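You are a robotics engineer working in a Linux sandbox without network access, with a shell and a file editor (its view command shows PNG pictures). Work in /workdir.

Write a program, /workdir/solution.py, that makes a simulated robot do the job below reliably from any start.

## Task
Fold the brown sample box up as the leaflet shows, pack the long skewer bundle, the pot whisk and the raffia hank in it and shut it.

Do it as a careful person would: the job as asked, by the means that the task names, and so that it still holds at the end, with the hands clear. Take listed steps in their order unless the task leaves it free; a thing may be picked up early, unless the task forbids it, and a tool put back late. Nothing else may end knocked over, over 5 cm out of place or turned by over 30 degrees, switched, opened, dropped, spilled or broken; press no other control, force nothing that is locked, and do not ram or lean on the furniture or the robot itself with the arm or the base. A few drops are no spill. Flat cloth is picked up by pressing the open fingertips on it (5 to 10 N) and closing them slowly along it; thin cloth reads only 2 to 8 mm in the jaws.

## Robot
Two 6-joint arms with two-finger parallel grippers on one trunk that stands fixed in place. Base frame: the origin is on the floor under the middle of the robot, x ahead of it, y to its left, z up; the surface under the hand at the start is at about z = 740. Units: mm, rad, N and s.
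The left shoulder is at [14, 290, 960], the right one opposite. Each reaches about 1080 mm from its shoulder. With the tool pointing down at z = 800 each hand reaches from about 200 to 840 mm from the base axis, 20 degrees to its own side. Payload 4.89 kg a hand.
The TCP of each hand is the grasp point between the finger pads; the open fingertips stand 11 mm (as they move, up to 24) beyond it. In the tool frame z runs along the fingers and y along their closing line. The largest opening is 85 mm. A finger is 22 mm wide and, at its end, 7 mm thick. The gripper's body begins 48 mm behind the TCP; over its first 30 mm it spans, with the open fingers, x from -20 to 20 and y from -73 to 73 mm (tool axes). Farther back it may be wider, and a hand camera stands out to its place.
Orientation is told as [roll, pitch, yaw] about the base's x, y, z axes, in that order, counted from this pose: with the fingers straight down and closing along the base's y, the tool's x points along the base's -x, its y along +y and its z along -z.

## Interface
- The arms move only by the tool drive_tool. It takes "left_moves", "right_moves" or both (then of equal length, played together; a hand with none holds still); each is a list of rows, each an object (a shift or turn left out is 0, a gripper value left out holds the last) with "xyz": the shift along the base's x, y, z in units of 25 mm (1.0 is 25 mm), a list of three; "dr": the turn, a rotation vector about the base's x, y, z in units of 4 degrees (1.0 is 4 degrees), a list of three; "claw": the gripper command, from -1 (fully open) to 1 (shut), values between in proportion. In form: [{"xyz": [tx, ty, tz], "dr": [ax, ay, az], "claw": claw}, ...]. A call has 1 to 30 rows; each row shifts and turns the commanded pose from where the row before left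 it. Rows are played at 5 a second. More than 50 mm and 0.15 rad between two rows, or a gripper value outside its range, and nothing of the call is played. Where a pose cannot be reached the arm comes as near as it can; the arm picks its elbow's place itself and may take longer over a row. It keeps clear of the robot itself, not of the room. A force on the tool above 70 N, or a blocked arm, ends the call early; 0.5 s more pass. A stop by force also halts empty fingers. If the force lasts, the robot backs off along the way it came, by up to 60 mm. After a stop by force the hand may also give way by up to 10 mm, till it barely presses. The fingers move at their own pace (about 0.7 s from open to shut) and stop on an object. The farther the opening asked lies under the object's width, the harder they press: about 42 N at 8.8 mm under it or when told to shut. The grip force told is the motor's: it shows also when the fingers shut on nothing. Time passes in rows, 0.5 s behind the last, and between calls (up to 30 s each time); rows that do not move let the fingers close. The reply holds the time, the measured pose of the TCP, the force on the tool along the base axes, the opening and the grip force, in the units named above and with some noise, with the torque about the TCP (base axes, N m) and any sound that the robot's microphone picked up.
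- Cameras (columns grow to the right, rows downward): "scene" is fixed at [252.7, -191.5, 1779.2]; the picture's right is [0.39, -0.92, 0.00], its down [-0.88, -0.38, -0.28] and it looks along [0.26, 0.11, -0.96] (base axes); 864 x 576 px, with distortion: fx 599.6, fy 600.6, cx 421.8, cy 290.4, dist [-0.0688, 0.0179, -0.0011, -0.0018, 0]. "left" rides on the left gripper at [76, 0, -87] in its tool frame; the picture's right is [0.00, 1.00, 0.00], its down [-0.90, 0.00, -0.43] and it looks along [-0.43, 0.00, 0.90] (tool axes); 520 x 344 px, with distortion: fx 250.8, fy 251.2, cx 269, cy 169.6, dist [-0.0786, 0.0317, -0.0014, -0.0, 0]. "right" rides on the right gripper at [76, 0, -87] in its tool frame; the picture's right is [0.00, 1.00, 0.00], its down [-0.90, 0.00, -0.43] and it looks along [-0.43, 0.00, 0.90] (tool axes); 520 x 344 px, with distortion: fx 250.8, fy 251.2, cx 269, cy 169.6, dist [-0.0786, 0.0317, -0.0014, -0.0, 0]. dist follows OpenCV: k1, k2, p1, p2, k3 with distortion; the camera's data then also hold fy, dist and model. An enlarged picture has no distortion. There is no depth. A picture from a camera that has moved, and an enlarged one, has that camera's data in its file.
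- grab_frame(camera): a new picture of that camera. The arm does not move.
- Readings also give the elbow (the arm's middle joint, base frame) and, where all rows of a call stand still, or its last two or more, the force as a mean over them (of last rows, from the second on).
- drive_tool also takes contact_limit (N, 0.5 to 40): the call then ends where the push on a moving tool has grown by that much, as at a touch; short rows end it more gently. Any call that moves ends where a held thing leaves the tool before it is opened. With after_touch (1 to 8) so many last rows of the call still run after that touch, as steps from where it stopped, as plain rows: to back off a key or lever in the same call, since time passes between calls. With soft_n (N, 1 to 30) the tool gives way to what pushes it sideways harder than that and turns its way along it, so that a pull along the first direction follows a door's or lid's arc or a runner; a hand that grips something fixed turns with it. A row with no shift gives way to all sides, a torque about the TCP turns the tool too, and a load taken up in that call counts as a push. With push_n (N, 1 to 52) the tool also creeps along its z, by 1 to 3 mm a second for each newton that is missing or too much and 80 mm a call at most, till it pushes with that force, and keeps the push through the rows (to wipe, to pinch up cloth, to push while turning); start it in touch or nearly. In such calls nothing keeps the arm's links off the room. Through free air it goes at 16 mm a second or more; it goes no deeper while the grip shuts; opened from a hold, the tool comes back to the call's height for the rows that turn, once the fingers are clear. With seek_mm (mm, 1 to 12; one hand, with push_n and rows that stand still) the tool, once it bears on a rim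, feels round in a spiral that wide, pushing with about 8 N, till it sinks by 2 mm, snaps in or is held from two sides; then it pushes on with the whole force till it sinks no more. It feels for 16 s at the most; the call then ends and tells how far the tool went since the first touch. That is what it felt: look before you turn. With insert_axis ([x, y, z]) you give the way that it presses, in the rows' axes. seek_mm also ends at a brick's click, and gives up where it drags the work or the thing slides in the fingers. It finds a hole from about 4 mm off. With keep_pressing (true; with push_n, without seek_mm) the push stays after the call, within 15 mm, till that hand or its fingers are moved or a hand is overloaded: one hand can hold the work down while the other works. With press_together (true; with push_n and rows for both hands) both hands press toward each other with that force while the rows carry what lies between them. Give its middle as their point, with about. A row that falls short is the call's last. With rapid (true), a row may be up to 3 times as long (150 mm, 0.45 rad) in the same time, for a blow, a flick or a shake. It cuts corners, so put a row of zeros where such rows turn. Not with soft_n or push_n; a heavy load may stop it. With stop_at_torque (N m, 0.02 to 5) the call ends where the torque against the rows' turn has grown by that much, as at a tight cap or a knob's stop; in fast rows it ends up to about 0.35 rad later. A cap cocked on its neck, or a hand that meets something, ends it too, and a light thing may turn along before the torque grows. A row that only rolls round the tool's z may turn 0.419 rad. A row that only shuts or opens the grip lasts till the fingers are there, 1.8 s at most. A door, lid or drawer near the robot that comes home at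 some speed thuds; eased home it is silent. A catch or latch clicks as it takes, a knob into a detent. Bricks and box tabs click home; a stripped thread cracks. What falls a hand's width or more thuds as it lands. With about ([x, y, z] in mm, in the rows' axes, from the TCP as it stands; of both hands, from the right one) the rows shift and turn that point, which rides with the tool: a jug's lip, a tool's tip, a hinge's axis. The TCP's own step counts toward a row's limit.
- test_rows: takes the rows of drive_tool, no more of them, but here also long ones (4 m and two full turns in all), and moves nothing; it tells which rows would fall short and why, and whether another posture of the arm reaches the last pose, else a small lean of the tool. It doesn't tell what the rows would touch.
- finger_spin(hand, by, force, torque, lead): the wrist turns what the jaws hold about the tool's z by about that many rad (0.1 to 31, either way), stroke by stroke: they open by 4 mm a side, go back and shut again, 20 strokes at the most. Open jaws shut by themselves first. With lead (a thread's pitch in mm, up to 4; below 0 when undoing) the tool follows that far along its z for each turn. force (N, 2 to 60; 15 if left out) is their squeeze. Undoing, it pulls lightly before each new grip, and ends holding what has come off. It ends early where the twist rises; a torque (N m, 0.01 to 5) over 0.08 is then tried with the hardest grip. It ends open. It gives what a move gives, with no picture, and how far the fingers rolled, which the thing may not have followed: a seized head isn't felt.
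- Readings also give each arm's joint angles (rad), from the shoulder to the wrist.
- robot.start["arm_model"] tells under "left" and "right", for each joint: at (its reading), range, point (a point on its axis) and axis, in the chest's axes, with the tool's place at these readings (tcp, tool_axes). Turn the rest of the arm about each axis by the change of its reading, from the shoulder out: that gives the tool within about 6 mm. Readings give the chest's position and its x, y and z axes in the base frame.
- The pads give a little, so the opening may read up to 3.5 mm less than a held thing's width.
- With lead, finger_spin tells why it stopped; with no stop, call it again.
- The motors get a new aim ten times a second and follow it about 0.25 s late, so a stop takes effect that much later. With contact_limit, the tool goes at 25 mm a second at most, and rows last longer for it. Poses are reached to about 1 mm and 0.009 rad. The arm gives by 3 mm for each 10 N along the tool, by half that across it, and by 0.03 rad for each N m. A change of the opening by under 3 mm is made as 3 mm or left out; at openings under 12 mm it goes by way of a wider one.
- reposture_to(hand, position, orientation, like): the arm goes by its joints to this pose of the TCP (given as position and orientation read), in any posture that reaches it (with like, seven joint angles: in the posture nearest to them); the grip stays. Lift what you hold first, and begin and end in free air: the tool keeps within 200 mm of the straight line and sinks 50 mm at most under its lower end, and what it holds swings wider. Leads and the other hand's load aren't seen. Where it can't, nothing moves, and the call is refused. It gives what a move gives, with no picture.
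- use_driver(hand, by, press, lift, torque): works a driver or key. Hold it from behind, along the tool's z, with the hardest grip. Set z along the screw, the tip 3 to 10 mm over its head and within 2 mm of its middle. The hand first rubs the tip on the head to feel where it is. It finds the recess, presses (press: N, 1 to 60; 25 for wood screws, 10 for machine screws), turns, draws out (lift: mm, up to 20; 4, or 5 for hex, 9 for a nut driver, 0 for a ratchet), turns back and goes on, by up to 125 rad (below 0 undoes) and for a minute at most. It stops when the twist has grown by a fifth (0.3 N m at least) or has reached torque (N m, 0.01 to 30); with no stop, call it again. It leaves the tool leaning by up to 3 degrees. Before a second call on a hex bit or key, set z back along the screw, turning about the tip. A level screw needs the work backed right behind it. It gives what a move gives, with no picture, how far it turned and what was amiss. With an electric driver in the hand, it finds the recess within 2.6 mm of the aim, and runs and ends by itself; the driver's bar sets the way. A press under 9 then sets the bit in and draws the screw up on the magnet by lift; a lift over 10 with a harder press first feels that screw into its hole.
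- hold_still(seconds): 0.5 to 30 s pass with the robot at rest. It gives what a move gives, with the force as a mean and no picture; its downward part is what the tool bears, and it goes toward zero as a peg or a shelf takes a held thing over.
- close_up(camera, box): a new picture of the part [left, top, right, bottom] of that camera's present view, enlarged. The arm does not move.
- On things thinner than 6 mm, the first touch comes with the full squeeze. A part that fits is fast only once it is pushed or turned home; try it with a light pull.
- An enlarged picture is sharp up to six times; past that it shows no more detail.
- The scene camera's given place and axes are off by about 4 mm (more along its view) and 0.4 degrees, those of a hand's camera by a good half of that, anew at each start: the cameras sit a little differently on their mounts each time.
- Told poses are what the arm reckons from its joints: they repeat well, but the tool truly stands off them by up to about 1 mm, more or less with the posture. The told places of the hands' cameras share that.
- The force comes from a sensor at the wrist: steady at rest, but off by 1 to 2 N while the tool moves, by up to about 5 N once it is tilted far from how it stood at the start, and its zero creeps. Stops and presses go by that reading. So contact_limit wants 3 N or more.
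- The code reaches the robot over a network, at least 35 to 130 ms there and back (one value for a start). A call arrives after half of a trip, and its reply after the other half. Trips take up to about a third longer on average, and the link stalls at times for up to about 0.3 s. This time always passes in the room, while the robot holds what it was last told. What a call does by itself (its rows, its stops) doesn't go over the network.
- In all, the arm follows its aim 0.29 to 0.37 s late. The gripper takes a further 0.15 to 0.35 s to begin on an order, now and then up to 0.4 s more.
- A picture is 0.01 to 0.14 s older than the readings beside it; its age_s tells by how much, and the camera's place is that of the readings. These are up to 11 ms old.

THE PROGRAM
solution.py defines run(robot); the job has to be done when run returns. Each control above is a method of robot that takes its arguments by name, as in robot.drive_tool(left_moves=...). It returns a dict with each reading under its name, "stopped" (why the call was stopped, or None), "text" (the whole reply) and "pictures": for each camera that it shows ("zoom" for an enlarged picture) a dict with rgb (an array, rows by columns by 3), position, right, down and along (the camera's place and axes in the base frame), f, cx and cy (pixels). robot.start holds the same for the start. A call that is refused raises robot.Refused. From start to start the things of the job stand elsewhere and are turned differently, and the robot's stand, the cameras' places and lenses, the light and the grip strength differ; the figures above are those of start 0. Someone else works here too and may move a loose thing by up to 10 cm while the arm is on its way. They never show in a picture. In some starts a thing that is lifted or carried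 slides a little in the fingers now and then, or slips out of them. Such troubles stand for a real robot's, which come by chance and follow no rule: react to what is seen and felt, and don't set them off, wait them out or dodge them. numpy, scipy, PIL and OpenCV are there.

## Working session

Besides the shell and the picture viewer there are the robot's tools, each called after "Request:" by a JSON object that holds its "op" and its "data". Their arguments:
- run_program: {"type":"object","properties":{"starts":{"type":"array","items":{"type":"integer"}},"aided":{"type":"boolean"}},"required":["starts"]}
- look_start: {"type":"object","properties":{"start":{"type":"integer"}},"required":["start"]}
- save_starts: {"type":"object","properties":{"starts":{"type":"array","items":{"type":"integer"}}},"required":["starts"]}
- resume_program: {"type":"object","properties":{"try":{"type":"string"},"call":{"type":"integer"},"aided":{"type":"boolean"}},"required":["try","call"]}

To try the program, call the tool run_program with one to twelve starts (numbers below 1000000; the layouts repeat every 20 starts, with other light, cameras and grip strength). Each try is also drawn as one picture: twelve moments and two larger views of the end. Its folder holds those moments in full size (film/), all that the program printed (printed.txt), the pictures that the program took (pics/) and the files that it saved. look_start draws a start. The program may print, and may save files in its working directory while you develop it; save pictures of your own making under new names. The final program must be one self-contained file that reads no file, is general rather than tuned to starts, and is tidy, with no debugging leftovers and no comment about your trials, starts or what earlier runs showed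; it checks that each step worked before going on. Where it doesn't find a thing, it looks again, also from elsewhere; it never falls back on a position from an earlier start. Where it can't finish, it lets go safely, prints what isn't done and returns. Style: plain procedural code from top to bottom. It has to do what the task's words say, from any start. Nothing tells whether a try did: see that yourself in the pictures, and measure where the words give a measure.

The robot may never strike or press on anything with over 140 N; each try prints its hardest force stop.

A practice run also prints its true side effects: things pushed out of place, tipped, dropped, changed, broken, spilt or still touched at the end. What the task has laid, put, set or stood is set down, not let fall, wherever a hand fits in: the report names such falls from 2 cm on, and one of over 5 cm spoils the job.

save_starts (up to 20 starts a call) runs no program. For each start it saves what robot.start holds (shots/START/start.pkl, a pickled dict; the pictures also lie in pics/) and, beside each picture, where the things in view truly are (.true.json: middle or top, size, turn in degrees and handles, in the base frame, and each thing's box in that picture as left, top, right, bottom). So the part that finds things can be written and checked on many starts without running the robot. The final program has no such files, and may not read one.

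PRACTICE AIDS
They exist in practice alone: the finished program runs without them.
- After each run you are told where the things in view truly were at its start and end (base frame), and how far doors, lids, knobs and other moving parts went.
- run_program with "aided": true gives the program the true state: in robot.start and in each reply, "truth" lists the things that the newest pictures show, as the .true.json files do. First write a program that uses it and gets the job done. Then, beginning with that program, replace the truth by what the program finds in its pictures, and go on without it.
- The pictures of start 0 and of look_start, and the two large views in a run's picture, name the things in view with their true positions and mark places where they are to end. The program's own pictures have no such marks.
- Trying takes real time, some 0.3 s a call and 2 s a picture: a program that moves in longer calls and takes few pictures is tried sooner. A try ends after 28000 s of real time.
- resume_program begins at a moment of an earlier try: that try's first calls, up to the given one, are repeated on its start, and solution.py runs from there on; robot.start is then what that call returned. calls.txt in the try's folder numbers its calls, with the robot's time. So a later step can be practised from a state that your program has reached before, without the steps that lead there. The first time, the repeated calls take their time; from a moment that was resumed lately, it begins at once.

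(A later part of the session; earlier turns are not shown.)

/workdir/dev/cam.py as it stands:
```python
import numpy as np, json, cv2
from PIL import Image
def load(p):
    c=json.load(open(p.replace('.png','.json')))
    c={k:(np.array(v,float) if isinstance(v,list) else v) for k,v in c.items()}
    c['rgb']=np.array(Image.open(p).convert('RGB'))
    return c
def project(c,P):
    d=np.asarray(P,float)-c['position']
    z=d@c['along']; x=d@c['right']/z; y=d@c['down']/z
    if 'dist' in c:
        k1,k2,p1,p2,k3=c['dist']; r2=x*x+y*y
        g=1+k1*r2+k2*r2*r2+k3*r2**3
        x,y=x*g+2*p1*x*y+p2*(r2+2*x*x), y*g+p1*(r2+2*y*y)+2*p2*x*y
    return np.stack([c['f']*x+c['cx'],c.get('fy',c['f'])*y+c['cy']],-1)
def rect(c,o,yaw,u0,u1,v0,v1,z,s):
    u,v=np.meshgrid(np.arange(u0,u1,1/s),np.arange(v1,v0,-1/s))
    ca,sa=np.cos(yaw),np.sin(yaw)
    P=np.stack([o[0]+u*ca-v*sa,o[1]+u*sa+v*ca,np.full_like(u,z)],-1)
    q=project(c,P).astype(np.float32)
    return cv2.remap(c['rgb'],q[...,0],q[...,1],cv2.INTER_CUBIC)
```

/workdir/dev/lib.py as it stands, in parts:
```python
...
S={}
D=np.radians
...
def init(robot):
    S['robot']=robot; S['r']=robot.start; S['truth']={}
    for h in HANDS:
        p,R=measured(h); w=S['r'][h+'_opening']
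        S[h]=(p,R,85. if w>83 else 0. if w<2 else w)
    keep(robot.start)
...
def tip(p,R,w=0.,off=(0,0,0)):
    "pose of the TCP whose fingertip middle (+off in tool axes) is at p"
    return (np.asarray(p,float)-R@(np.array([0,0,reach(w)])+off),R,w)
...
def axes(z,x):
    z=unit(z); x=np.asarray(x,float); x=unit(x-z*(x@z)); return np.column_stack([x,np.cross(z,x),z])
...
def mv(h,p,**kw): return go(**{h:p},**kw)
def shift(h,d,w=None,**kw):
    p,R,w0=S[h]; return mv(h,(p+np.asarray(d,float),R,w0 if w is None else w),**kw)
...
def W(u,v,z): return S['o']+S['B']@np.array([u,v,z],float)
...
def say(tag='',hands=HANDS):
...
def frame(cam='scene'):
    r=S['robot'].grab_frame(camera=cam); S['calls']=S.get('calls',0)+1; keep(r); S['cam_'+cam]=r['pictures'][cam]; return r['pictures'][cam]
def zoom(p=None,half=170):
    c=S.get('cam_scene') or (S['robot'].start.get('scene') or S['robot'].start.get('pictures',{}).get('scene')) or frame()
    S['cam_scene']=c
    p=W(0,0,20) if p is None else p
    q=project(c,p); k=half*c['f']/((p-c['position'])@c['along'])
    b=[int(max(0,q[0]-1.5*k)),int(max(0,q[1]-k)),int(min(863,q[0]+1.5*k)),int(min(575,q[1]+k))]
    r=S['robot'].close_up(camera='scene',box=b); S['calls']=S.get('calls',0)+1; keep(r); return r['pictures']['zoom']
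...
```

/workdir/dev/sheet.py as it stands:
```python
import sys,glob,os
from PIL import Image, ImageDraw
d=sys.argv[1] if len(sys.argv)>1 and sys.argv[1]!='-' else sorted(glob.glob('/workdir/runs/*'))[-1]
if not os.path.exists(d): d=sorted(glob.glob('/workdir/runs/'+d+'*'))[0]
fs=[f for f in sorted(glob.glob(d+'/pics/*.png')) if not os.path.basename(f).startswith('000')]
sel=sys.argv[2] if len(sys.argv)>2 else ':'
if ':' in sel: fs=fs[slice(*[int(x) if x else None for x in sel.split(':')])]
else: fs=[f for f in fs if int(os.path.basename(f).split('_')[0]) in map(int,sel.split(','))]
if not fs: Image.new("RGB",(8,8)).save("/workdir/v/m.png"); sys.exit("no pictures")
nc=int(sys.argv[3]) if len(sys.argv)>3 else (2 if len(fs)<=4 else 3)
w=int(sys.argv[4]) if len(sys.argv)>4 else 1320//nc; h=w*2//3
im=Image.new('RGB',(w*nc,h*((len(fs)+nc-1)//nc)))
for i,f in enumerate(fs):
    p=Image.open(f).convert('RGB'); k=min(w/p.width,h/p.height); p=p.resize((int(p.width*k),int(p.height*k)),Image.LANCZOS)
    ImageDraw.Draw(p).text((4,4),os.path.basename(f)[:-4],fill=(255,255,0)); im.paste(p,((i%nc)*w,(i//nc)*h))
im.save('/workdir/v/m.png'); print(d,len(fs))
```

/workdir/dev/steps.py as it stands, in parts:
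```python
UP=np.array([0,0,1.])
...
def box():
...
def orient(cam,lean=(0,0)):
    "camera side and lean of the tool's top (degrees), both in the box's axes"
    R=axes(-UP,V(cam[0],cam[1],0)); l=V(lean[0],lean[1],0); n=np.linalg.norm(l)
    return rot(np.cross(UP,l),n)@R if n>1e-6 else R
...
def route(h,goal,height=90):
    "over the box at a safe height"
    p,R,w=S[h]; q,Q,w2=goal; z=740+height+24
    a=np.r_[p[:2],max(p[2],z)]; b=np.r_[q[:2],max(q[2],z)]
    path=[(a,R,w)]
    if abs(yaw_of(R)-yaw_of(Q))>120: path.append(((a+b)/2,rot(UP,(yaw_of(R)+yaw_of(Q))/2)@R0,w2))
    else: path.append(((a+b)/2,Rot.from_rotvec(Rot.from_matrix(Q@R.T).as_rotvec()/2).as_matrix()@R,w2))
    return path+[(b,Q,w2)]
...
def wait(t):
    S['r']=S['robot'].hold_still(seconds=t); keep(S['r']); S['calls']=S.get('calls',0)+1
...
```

```bash
cd /workdir && tail -5 runs/040_start20/calls.txt && tail -12 runs/040_start20/printed.txt && cat > solution.py <<'EOF'
exec(open('/workdir/dev/lib.py').read()); exec(open('/workdir/dev/steps.py').read())
import pickle
def run(robot):
    init(robot); frame(); box(); h='right'
    print({k:(v['centre'],v['yaw']) for k,v in S['truth'].items() if 'yaw' in v and 'centre' in v})
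    for name,v in (('long skewer bundle',-35),('raffia hank',39),('pot whisk',2)):
        t=S['truth'][name]; c=np.array(t['centre']); a=D(t['yaw']); d=np.array([math.cos(a),math.sin(a),0])
        if d[0]>0: d=-d
        R=axes(-UP,d)
        g=tip(np.r_[c[:2],740+110],R,50); mv(h,route(h,g,100)+[g]); frame('right')
        t=S['truth'][name]; c=np.array(t['centre']); print(name,t)
        mv(h,tip(np.r_[c[:2],747],R,50),step=15); say('down',[h])
        mv(h,[tip(np.r_[c[:2],747],R,24)]+[(tip(np.r_[c[:2],747],R,24)[0],R,0)]*4,step=15); say('grip',[h]); print(S['r']['right_finger_force'])
        w=S['r']['right_opening']
        shift(h,UP*60,step=15); say('lifted',[h]); frame('right'); print(S['truth'][name])
        box(); Q=orient((-1,0))
        mv(h,[(tip(W(0,v,67),Q,w)[0],Q,0)],step=30); frame('right'); print(S['truth'][name])
        mv(h,[(tip(W(0,v,12),Q,w)[0],Q,0)],step=10); say('low',[h])
        mv(h,[(tip(W(0,v,2),Q,w)[0],Q,0)],step=3,contact_limit=4); say('touch',[h])
        shift(h,UP*0,w=w+10); wait(.5); say('open',[h])
        shift(h,UP*90,step=15); frame('right'); print(S['truth'][name])
    frame(); zoom()
EOF
```

```text
169 452.6 s hold_still
170 455.7 s drive_tool
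171 457.2 s drive_tool
172 460.0 s drive_tool
173 460.1 s close_up
[7] free: L(106.9,180.2,47.5) F(0.7,0.4,-0.9) w30 |542,144,2 LS=90 RS=90 LBE=91 RBE=91 IW=86 LW=81 RW=91 FL=70
  hands gap 2 box/coup
  hands gap 5 coup/box
  hands gap 7 inner/box
[13] folded: L(-69.3,180.6,13.1) F(0.5,1.8,3.3) w30 |543,145,2 LS=90 RS=90 RFE=90 LBE=91 RBE=91 IW=86 LW=156 RW=91 FL=70
[14] free: L(-109.8,180.8,46.9) F(0.9,1.2,-1.1) w30 |543,145,2 LS=90 RS=90 RFE=90 LBE=91 RBE=91 IW=86 LW=90 RW=91 FL=70
[21] pinched: L(-1.4,239.4,13.0) F(-0.0,2.3,-0.9) w3 |543,145,2 LS=90 RS=90 LFE=90 RFE=90 FW=89 WT=93 IW=86 LW=90 FL=70
[22] lowered: L(-1.0,213.6,92.7) F(-0.6,2.2,-0.6) w3 |543,145,2 LS=90 RS=90 LFE=90 RFE=90 RBE=91 FW=89 WT=93 IW=86 BW=25 LID=4 FL=69
[23] let go: L(-1.6,208.2,130.3) F(0.7,0.5,-0.5) w30 |543,145,2 LS=90 RS=90 LFE=90 RFE=90 RBE=91 FW=89 WT=93 IW=86 BW=16 FL=69
[26] upright: L(-1.3,78.2,96.7) F(0.1,2.1,-1.0) w0 |543,145,2 RS=90 LFE=90 RFE=90 FW=89 WT=93 IW=86 BW=85 LID=9 LW=90 RW=91 FL=69
[28] rest: L(-1.6,221.7,114.5) F(-0.5,0.0,-2.5) w0 |543,145,2 LS=90 RS=90 LFE=90 RFE=90 RBE=91 FW=89 WT=93 IW=86 BW=40 LID=1 FL=69
[30] open: L(-1.8,221.5,114.5) F(-0.3,0.1,-1.9) w0 R(-38.9,-270.8,150.0) F(-2.1,0.1,0.7) w0 |543,145,2 LFE=90 LBE=91 RBE=91 FW=89 WT=93 BW=40 LID=1 LW=90 RW=91 FL=69
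```

Request:
{"op": "resume_program", "data": {"try": "040_start20", "call": 172, "aided": true}}

```text
start 20: the program ran to its end; ended at 523 s after 45 calls; force stops 0; side effects: none; picture: runs/043_start20/film.png
truly, at the start (base frame, mm): brown sample box middle [534.0, 144.0, 741.0], turned 2.0 degrees; long skewer bundle middle [497.0, -311.0, 755.0], turned 41.0 degrees; brown sample box inside top [534.0, 145.0, 743.0], turned 2.0 degrees; pot whisk middle [459.0, -264.0, 753.0], turned 41.0 degrees; raffia hank middle [419.0, -220.0, 753.0], turned 41.0 degrees; brown sample box right side middle [664.0, 148.0, 741.0], turned to 0.0 degrees (shut 90.0, open 0.0); brown sample box right back ear middle [661.0, 236.0, 741.0], turned to 0.0 degrees (shut 90.0, open 0.0); brown sample box back wall middle [531.0, 232.0, 741.0], turned to -0.0 degrees (shut 90.0, open 0.0); brown sample box right front ear middle [667.0, 59.0, 741.0], turned to 0.0 degrees (shut 90.0, open 0.0); leaflet middle [829.0, 49.0, 873.0], turned -92.0 degrees; brown sample box front wall middle [537.0, 55.0, 741.0], turned to -0.0 degrees (shut 90.0, open 0.0); brown sample box right lid wing middle [649.0, 321.0, 741.0], turned to 0.0 degrees (shut 90.0, open 0.0); brown sample box wall top middle [538.0, 33.0, 741.0], turned to -0.0 degrees (shut 90.0, open 0.0); brown sample box lid middle [528.0, 315.0, 741.0], turned to 0.0 degrees (shut 90.0, open 0.0); brown sample box inner wall middle [538.0, 11.0, 741.0], turned to 0.0 degrees (shut 90.0, open 0.0); brown sample box left side middle [403.0, 139.0, 741.0], turned to 0.0 degrees (shut 90.0, open 0.0)
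truly, at the end (base frame, mm): brown sample box middle [543.0, 141.0, 741.0], turned 1.0 degrees; long skewer bundle middle [544.0, 103.0, 754.0], turned 0.0 degrees; brown sample box inside top [543.0, 143.0, 743.0], turned 1.0 degrees; pot whisk middle [543.0, 144.0, 752.0], turned 1.0 degrees; raffia hank middle [543.0, 187.0, 752.0], turned 2.0 degrees; brown sample box lid flap middle [538.0, 332.0, 863.0], turned to 68.9 degrees (shut 90.0, open 0.0); brown sample box wall top middle [545.0, 75.0, 779.0], turned to 92.8 degrees (shut 90.0, open 0.0); brown sample box lid middle [539.0, 288.0, 807.0], turned to 0.4 degrees (shut 90.0, open 0.0); brown sample box inner wall middle [545.0, 79.0, 761.0], turned to 86.1 degrees (shut 90.0, open 0.0); brown sample box front wall middle [545.0, 72.0, 761.0], turned to 89.2 degrees (shut 90.0, open 0.0); brown sample box back wall middle [541.0, 225.0, 754.0], turned to 39.9 degrees (shut 90.0, open 0.0); brown sample box right back ear middle [631.0, 209.0, 760.0], turned to 90.5 degrees (shut 90.0, open 0.0); brown sample box left back ear middle [452.0, 204.0, 760.0], turned to 91.1 degrees (shut 90.0, open 0.0); brown sample box right side middle [655.0, 144.0, 761.0], turned to 89.8 degrees (shut 90.0, open 0.0); brown sample box left front ear middle [457.0, 73.0, 761.0], turned to 89.5 degrees (shut 90.0, open 0.0); brown sample box left side middle [432.0, 139.0, 761.0], turned to 89.7 degrees (shut 90.0, open 0.0)
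truly, parts that move: brown sample box right side turns from 90 (shut) to 0 (open) degrees: 0 at the start, 0 to 89.8 on the way, 89.8 at the end; brown sample box right back ear turns from 90 (shut) to 0 (open) degrees: 0 at the start, 0 to 90.6 on the way, 90.5 at the end; brown sample box back wall turns from 90 (shut) to 0 (open) degrees: -0 at the start, -0 to 40.3 on the way, 39.9 at the end; brown sample box right front ear turns from 90 (shut) to 0 (open) degrees: 0 at the start, 0 to 0 on the way, 0 at the end; brown sample box front wall turns from 90 (shut) to 0 (open) degrees: -0 at the start, -0 to 89.2 on the way, 89.2 at the end; brown sample box right lid wing turns from 90 (shut) to 0 (open) degrees: 0 at the start, 0 to 91.4 on the way, 91.4 at the end; brown sample box wall top turns from 90 (shut) to 0 (open) degrees: -0 at the start, -0 to 92.9 on the way, 92.8 at the end; brown sample box lid turns from 90 (shut) to 0 (open) degrees: 0 at the start, 0 to 0.6 on the way, 0.4 at the end
.5}
[18] down: R(-134.5,-361.1,7.1) F(-0.9,-0.7,0.4) w50 |543,141,1 LS=90 RS=90 LBE=91 RBE=90 BW=40 LW=90 RW=91 FL=69
[19] grip: R(-134.5,-361.4,7.1) F(-1.2,-0.4,0.4) w28 |543,141,1 LS=90 RS=90 LBE=91 RBE=90 BW=40 LW=90 RW=91 FL=69
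42.5
[20] lifted: R(-134.5,-361.5,67.1) F(-1.6,-0.4,-0.8) w28 |543,141,1 LS=90 RS=90 LBE=91 RBE=90 BW=40 LW=90 RW=91 FL=69
{'name': 'raffia hank', 'centre': [419.0, -221.0, 814.0], 'size': [140.0, 28.0, 18.0], 'yaw': 41.0, 'tilt': 0, 'foot_top_z': [805.0, 823.0], 't': 489.3}
{'name': 'raffia hank', 'centre': [542.0, 180.0, 813.0], 'size': [140.0, 28.0, 18.0], 'yaw': 1.0, 'tilt': 0, 'foot_top_z': [804.0, 822.0], 't': 493.0}
[24] low: R(0.3,39.0,11.3) F(-0.8,0.0,0.4) w28 |543,141,1 LS=90 RS=90 LFE=90 LBE=91 RBE=90 FW=89 WT=93 IW=86 BW=40 FL=69
[25] touch: R(0.6,39.2,5.8) F(-1.2,-0.2,1.4) w28 |543,141,1 LS=90 RS=90 LFE=90 LBE=91 RBE=90 FW=89 WT=93 IW=86 BW=40 FL=69
[27] open: R(0.6,39.2,7.2) F(-1.3,-0.3,1.2) w38 |543,141,1 LS=90 RS=90 LFE=90 LBE=91 RBE=90 FW=89 WT=93 IW=86 BW=40 FL=69
{'name': 'raffia hank', 'centre': [543.0, 180.0, 752.0], 'size': [140.0, 28.0, 18.0], 'yaw': 1.0, 'tilt': 0, 'foot_top_z': [743.0, 761.0], 't': 501.2}
pot whisk {'name': 'pot whisk', 'centre': [459.0, -264.0, 753.0], 'size': [147.0, 32.0, 18.0], 'yaw': 41.0, 'tilt': 0, 'foot_top_z': [743.0, 762.0], 't': 504.9}
[32] down: R(-92.0,-402.9,7.3) F(-1.1,-0.1,0.9) w51 |543,141,1 LS=90 RS=90 LBE=91 RBE=90 BW=40 LW=90 RW=91 FL=69
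[33] grip: R(-92.6,-402.8,7.1) F(-1.0,-0.2,0.4) w22 |543,141,1 LS=90 RS=90 LBE=91 RBE=90 BW=40 LW=90 RW=91 FL=69
42.8
[34] lifted: R(-92.7,-402.9,67.2) F(-1.2,-0.4,-0.6) w22 |543,141,1 LS=90 RS=90 LBE=91 RBE=90 BW=40 LW=90 RW=91 FL=69
{'name': 'pot whisk', 'centre': [459.0, -264.0, 813.0], 'size': [147.0, 32.0, 18.0], 'yaw': 41.0, 'tilt': 0, 'foot_top_z': [804.0, 823.0], 't': 510.7}
{'name': 'pot whisk', 'centre': [543.0, 143.0, 813.0], 'size': [147.0, 32.0, 18.0], 'yaw': 1.0, 'tilt': 0, 'foot_top_z': [804.0, 823.0], 't': 514.4}
[38] low: R(-0.3,2.5,11.9) F(-1.4,-0.6,0.7) w22 |543,141,1 LS=90 RS=90 LFE=90 LBE=91 RBE=90 FW=89 WT=93 IW=86 BW=40 FL=69
[39] touch: R(-0.2,2.5,5.8) F(-0.7,0.0,2.1) w22 |543,141,1 LS=90 RS=90 LFE=90 LBE=91 RBE=90 FW=89 WT=93 IW=86 BW=40 FL=69
[41] open: R(-0.2,2.4,6.4) F(-0.8,-0.1,1.1) w32 |543,141,1 LS=90 RS=90 LFE=90 LBE=91 RBE=90 FW=89 WT=93 IW=86 BW=40 FL=69
{'name': 'pot whisk', 'centre': [543.0, 144.0, 752.0], 'size': [147.0, 32.0, 18.0], 'yaw': 1.0, 'tilt': 0, 'foot_top_z': [742.0, 761.0], 't': 522.5}
```

```bash
cd /workdir && python3 dev/sheet.py - : 3 1500 2>/dev/null; python3 dev/sheet.py - : 3 500
```

```text
/workdir/runs/043_start20 15
/workdir/runs/043_start20 15
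```

View /workdir/v/m.png

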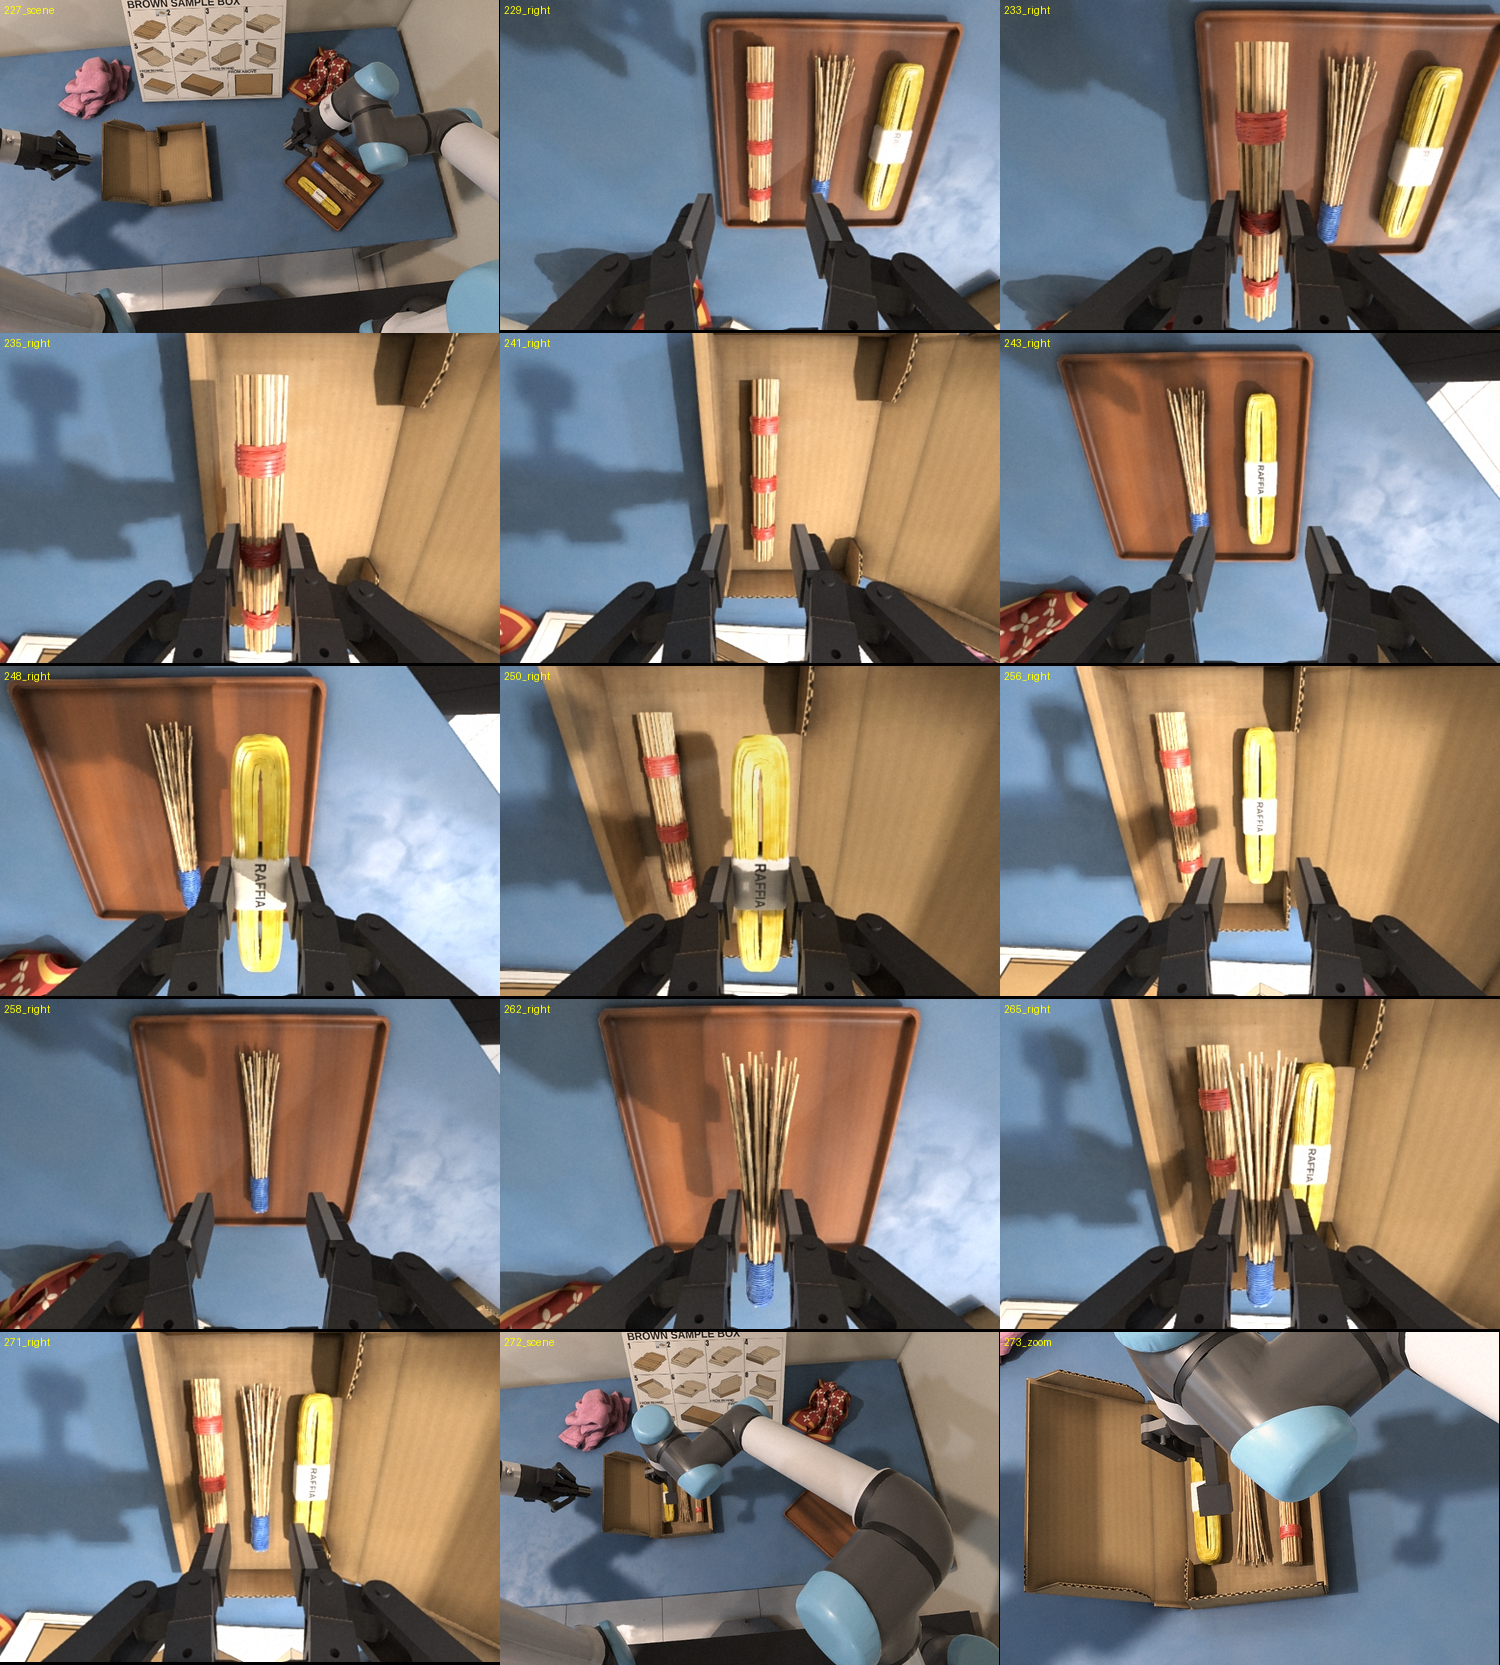

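```bash
cd /workdir && cat > /tmp/st.py <<'EOF'
import sys; sys.path.insert(0,'dev')
from cam import *
import pickle
s=pickle.load(open('shots/0/start.pkl','rb')); print(s.keys()); print({k:(v if k!='rgb' else v.shape) for k,v in (s.get('left') or s['pictures']['left']).items()})
tiles=[]
for i in range(20):
    row=[]
    for cam in ('scene','left','right'):
        c=load(f'shots/{i}/pics/000_{cam}.png'); f=cv2.GaussianBlur(c['rgb'].astype(np.float32),(0,0),1)
        w=(f[...,0]-f[...,2])/(f[...,0]+f[...,2]+20)
        h,_=np.histogram(w,bins=np.arange(-.6,.61,.02)); x=np.arange(-.59,.6,.02)
        row.append(f"{cam[0]} tab{x[x<-.08][h[x<-.08].argmax()]:.2f} card{x[x>.16][h[x>.16].argmax()]:.2f}")
        if cam=='scene': row.append(str(np.round(c['position'])))
    print(i,*row)
EOF
python3 /tmp/st.py; python3 - <<'EOF'
from PIL import Image
im=Image.new('RGB',(1600,1065))
for i in range(20):
    p=Image.open(f'/workdir/shots/{i}/pics/000_left.png').resize((320,213)); im.paste(p,((i%5)*320,(i//5)*213))
for k,i in enumerate((1,4,7,11,14)):
    p=Image.open(f'/workdir/shots/{i}/pics/000_right.png').resize((320,213)); im.paste(p,(k*320,4*213))
im.save('/workdir/v/m.png')
EOF
```

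```text
dict_keys(['stopped', 'text', 't', 'left_position', 'left_orientation', 'left_contact_force', 'left_torque', 'left_opening', 'left_finger_force', 'left_joint angles', 'left_elbow', 'right_position', 'right_orientation', 'right_contact_force', 'right_torque', 'right_opening', 'right_finger_force', 'right_joint angles', 'right_elbow', 'chest position', 'chest axes', 'pictures', 'arm_model'])
{'position': array([ 476.7,  101.4, 1147.8]), 'right': array([-1.e-04,  1.e+00,  2.e-04]), 'down': array([0.9027, 0.    , 0.4302]), 'along': array([ 4.302e-01,  3.000e-04, -9.027e-01]), 'f': 250.8, 'cx': 269.0, 'cy': 169.6, 'fy': 251.2, 'dist': array([-0.0786,  0.0317, -0.0014, -0.    ,  0.    ]), 'model': 'radial', 'age_s': 0.034, 'rgb': (344, 520, 3)}
0 s tab-0.25 card0.21 [ 253. -192. 1779.] l tab-0.23 card0.23 r tab-0.27 card0.23
1 s tab-0.21 card0.25 [ 349. -150. 1744.] l tab-0.23 card0.23 r tab-0.23 card0.23
2 s tab-0.19 card0.25 [ 179.  -13. 1741.] l tab-0.21 card0.25 r tab-0.17 card0.29
3 s tab-0.23 card0.23 [ 265.  -87. 1756.] l tab-0.21 card0.23 r tab-0.21 card0.25
4 s tab-0.23 card0.21 [ 218. -181. 1751.] l tab-0.29 card0.17 r tab-0.25 card0.19
5 s tab-0.19 card0.25 [  39.  -47. 1784.] l tab-0.17 card0.29 r tab-0.17 card0.17
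6 s tab-0.21 card0.23 [ 174.   56. 1710.] l tab-0.29 card0.19 r tab-0.21 card0.23
7 s tab-0.19 card0.27 [ 295.  628. 1385.] l tab-0.23 card0.23 r tab-0.21 card0.29
8 s tab-0.15 card0.17 [ 266.   61. 1816.] l tab-0.21 card0.25 r tab-0.19 card0.25
9 s tab-0.21 card0.25 [ 344. -185. 1753.] l tab-0.23 card0.23 r tab-0.21 card0.25
10 s tab-0.17 card0.29 [ 180.  -84. 1768.] l tab-0.19 card0.29 r tab-0.19 card0.21
11 s tab-0.25 card0.21 [ 328.  546. 1488.] l tab-0.23 card0.21 r tab-0.23 card0.19
12 s tab-0.19 card0.25 [ 275.   80. 1767.] l tab-0.17 card0.25 r tab-0.21 card0.23
13 s tab-0.15 card0.29 [ 379.  -57. 1744.] l tab-0.11 card0.29 r tab-0.15 card0.29
14 s tab-0.19 card0.25 [  91.   10. 1719.] l tab-0.25 card0.21 r tab-0.19 card0.25
15 s tab-0.15 card0.29 [ 302.  118. 1810.] l tab-0.19 card0.27 r tab-0.15 card0.17
16 s tab-0.29 card0.19 [ 158.  610. 1366.] l tab-0.29 card0.17 r tab-0.27 card0.19
17 s tab-0.27 card0.19 [ 177.  808. 1670.] l tab-0.23 card0.21 r tab-0.21 card0.23
18 s tab-0.23 card0.25 [ 306.  705. 1521.] l tab-0.21 card0.25 r tab-0.25 card0.21
19 s tab-0.19 card0.27 [ 262.  -46. 1742.] l tab-0.21 card0.25 r tab-0.17 card0.27
```

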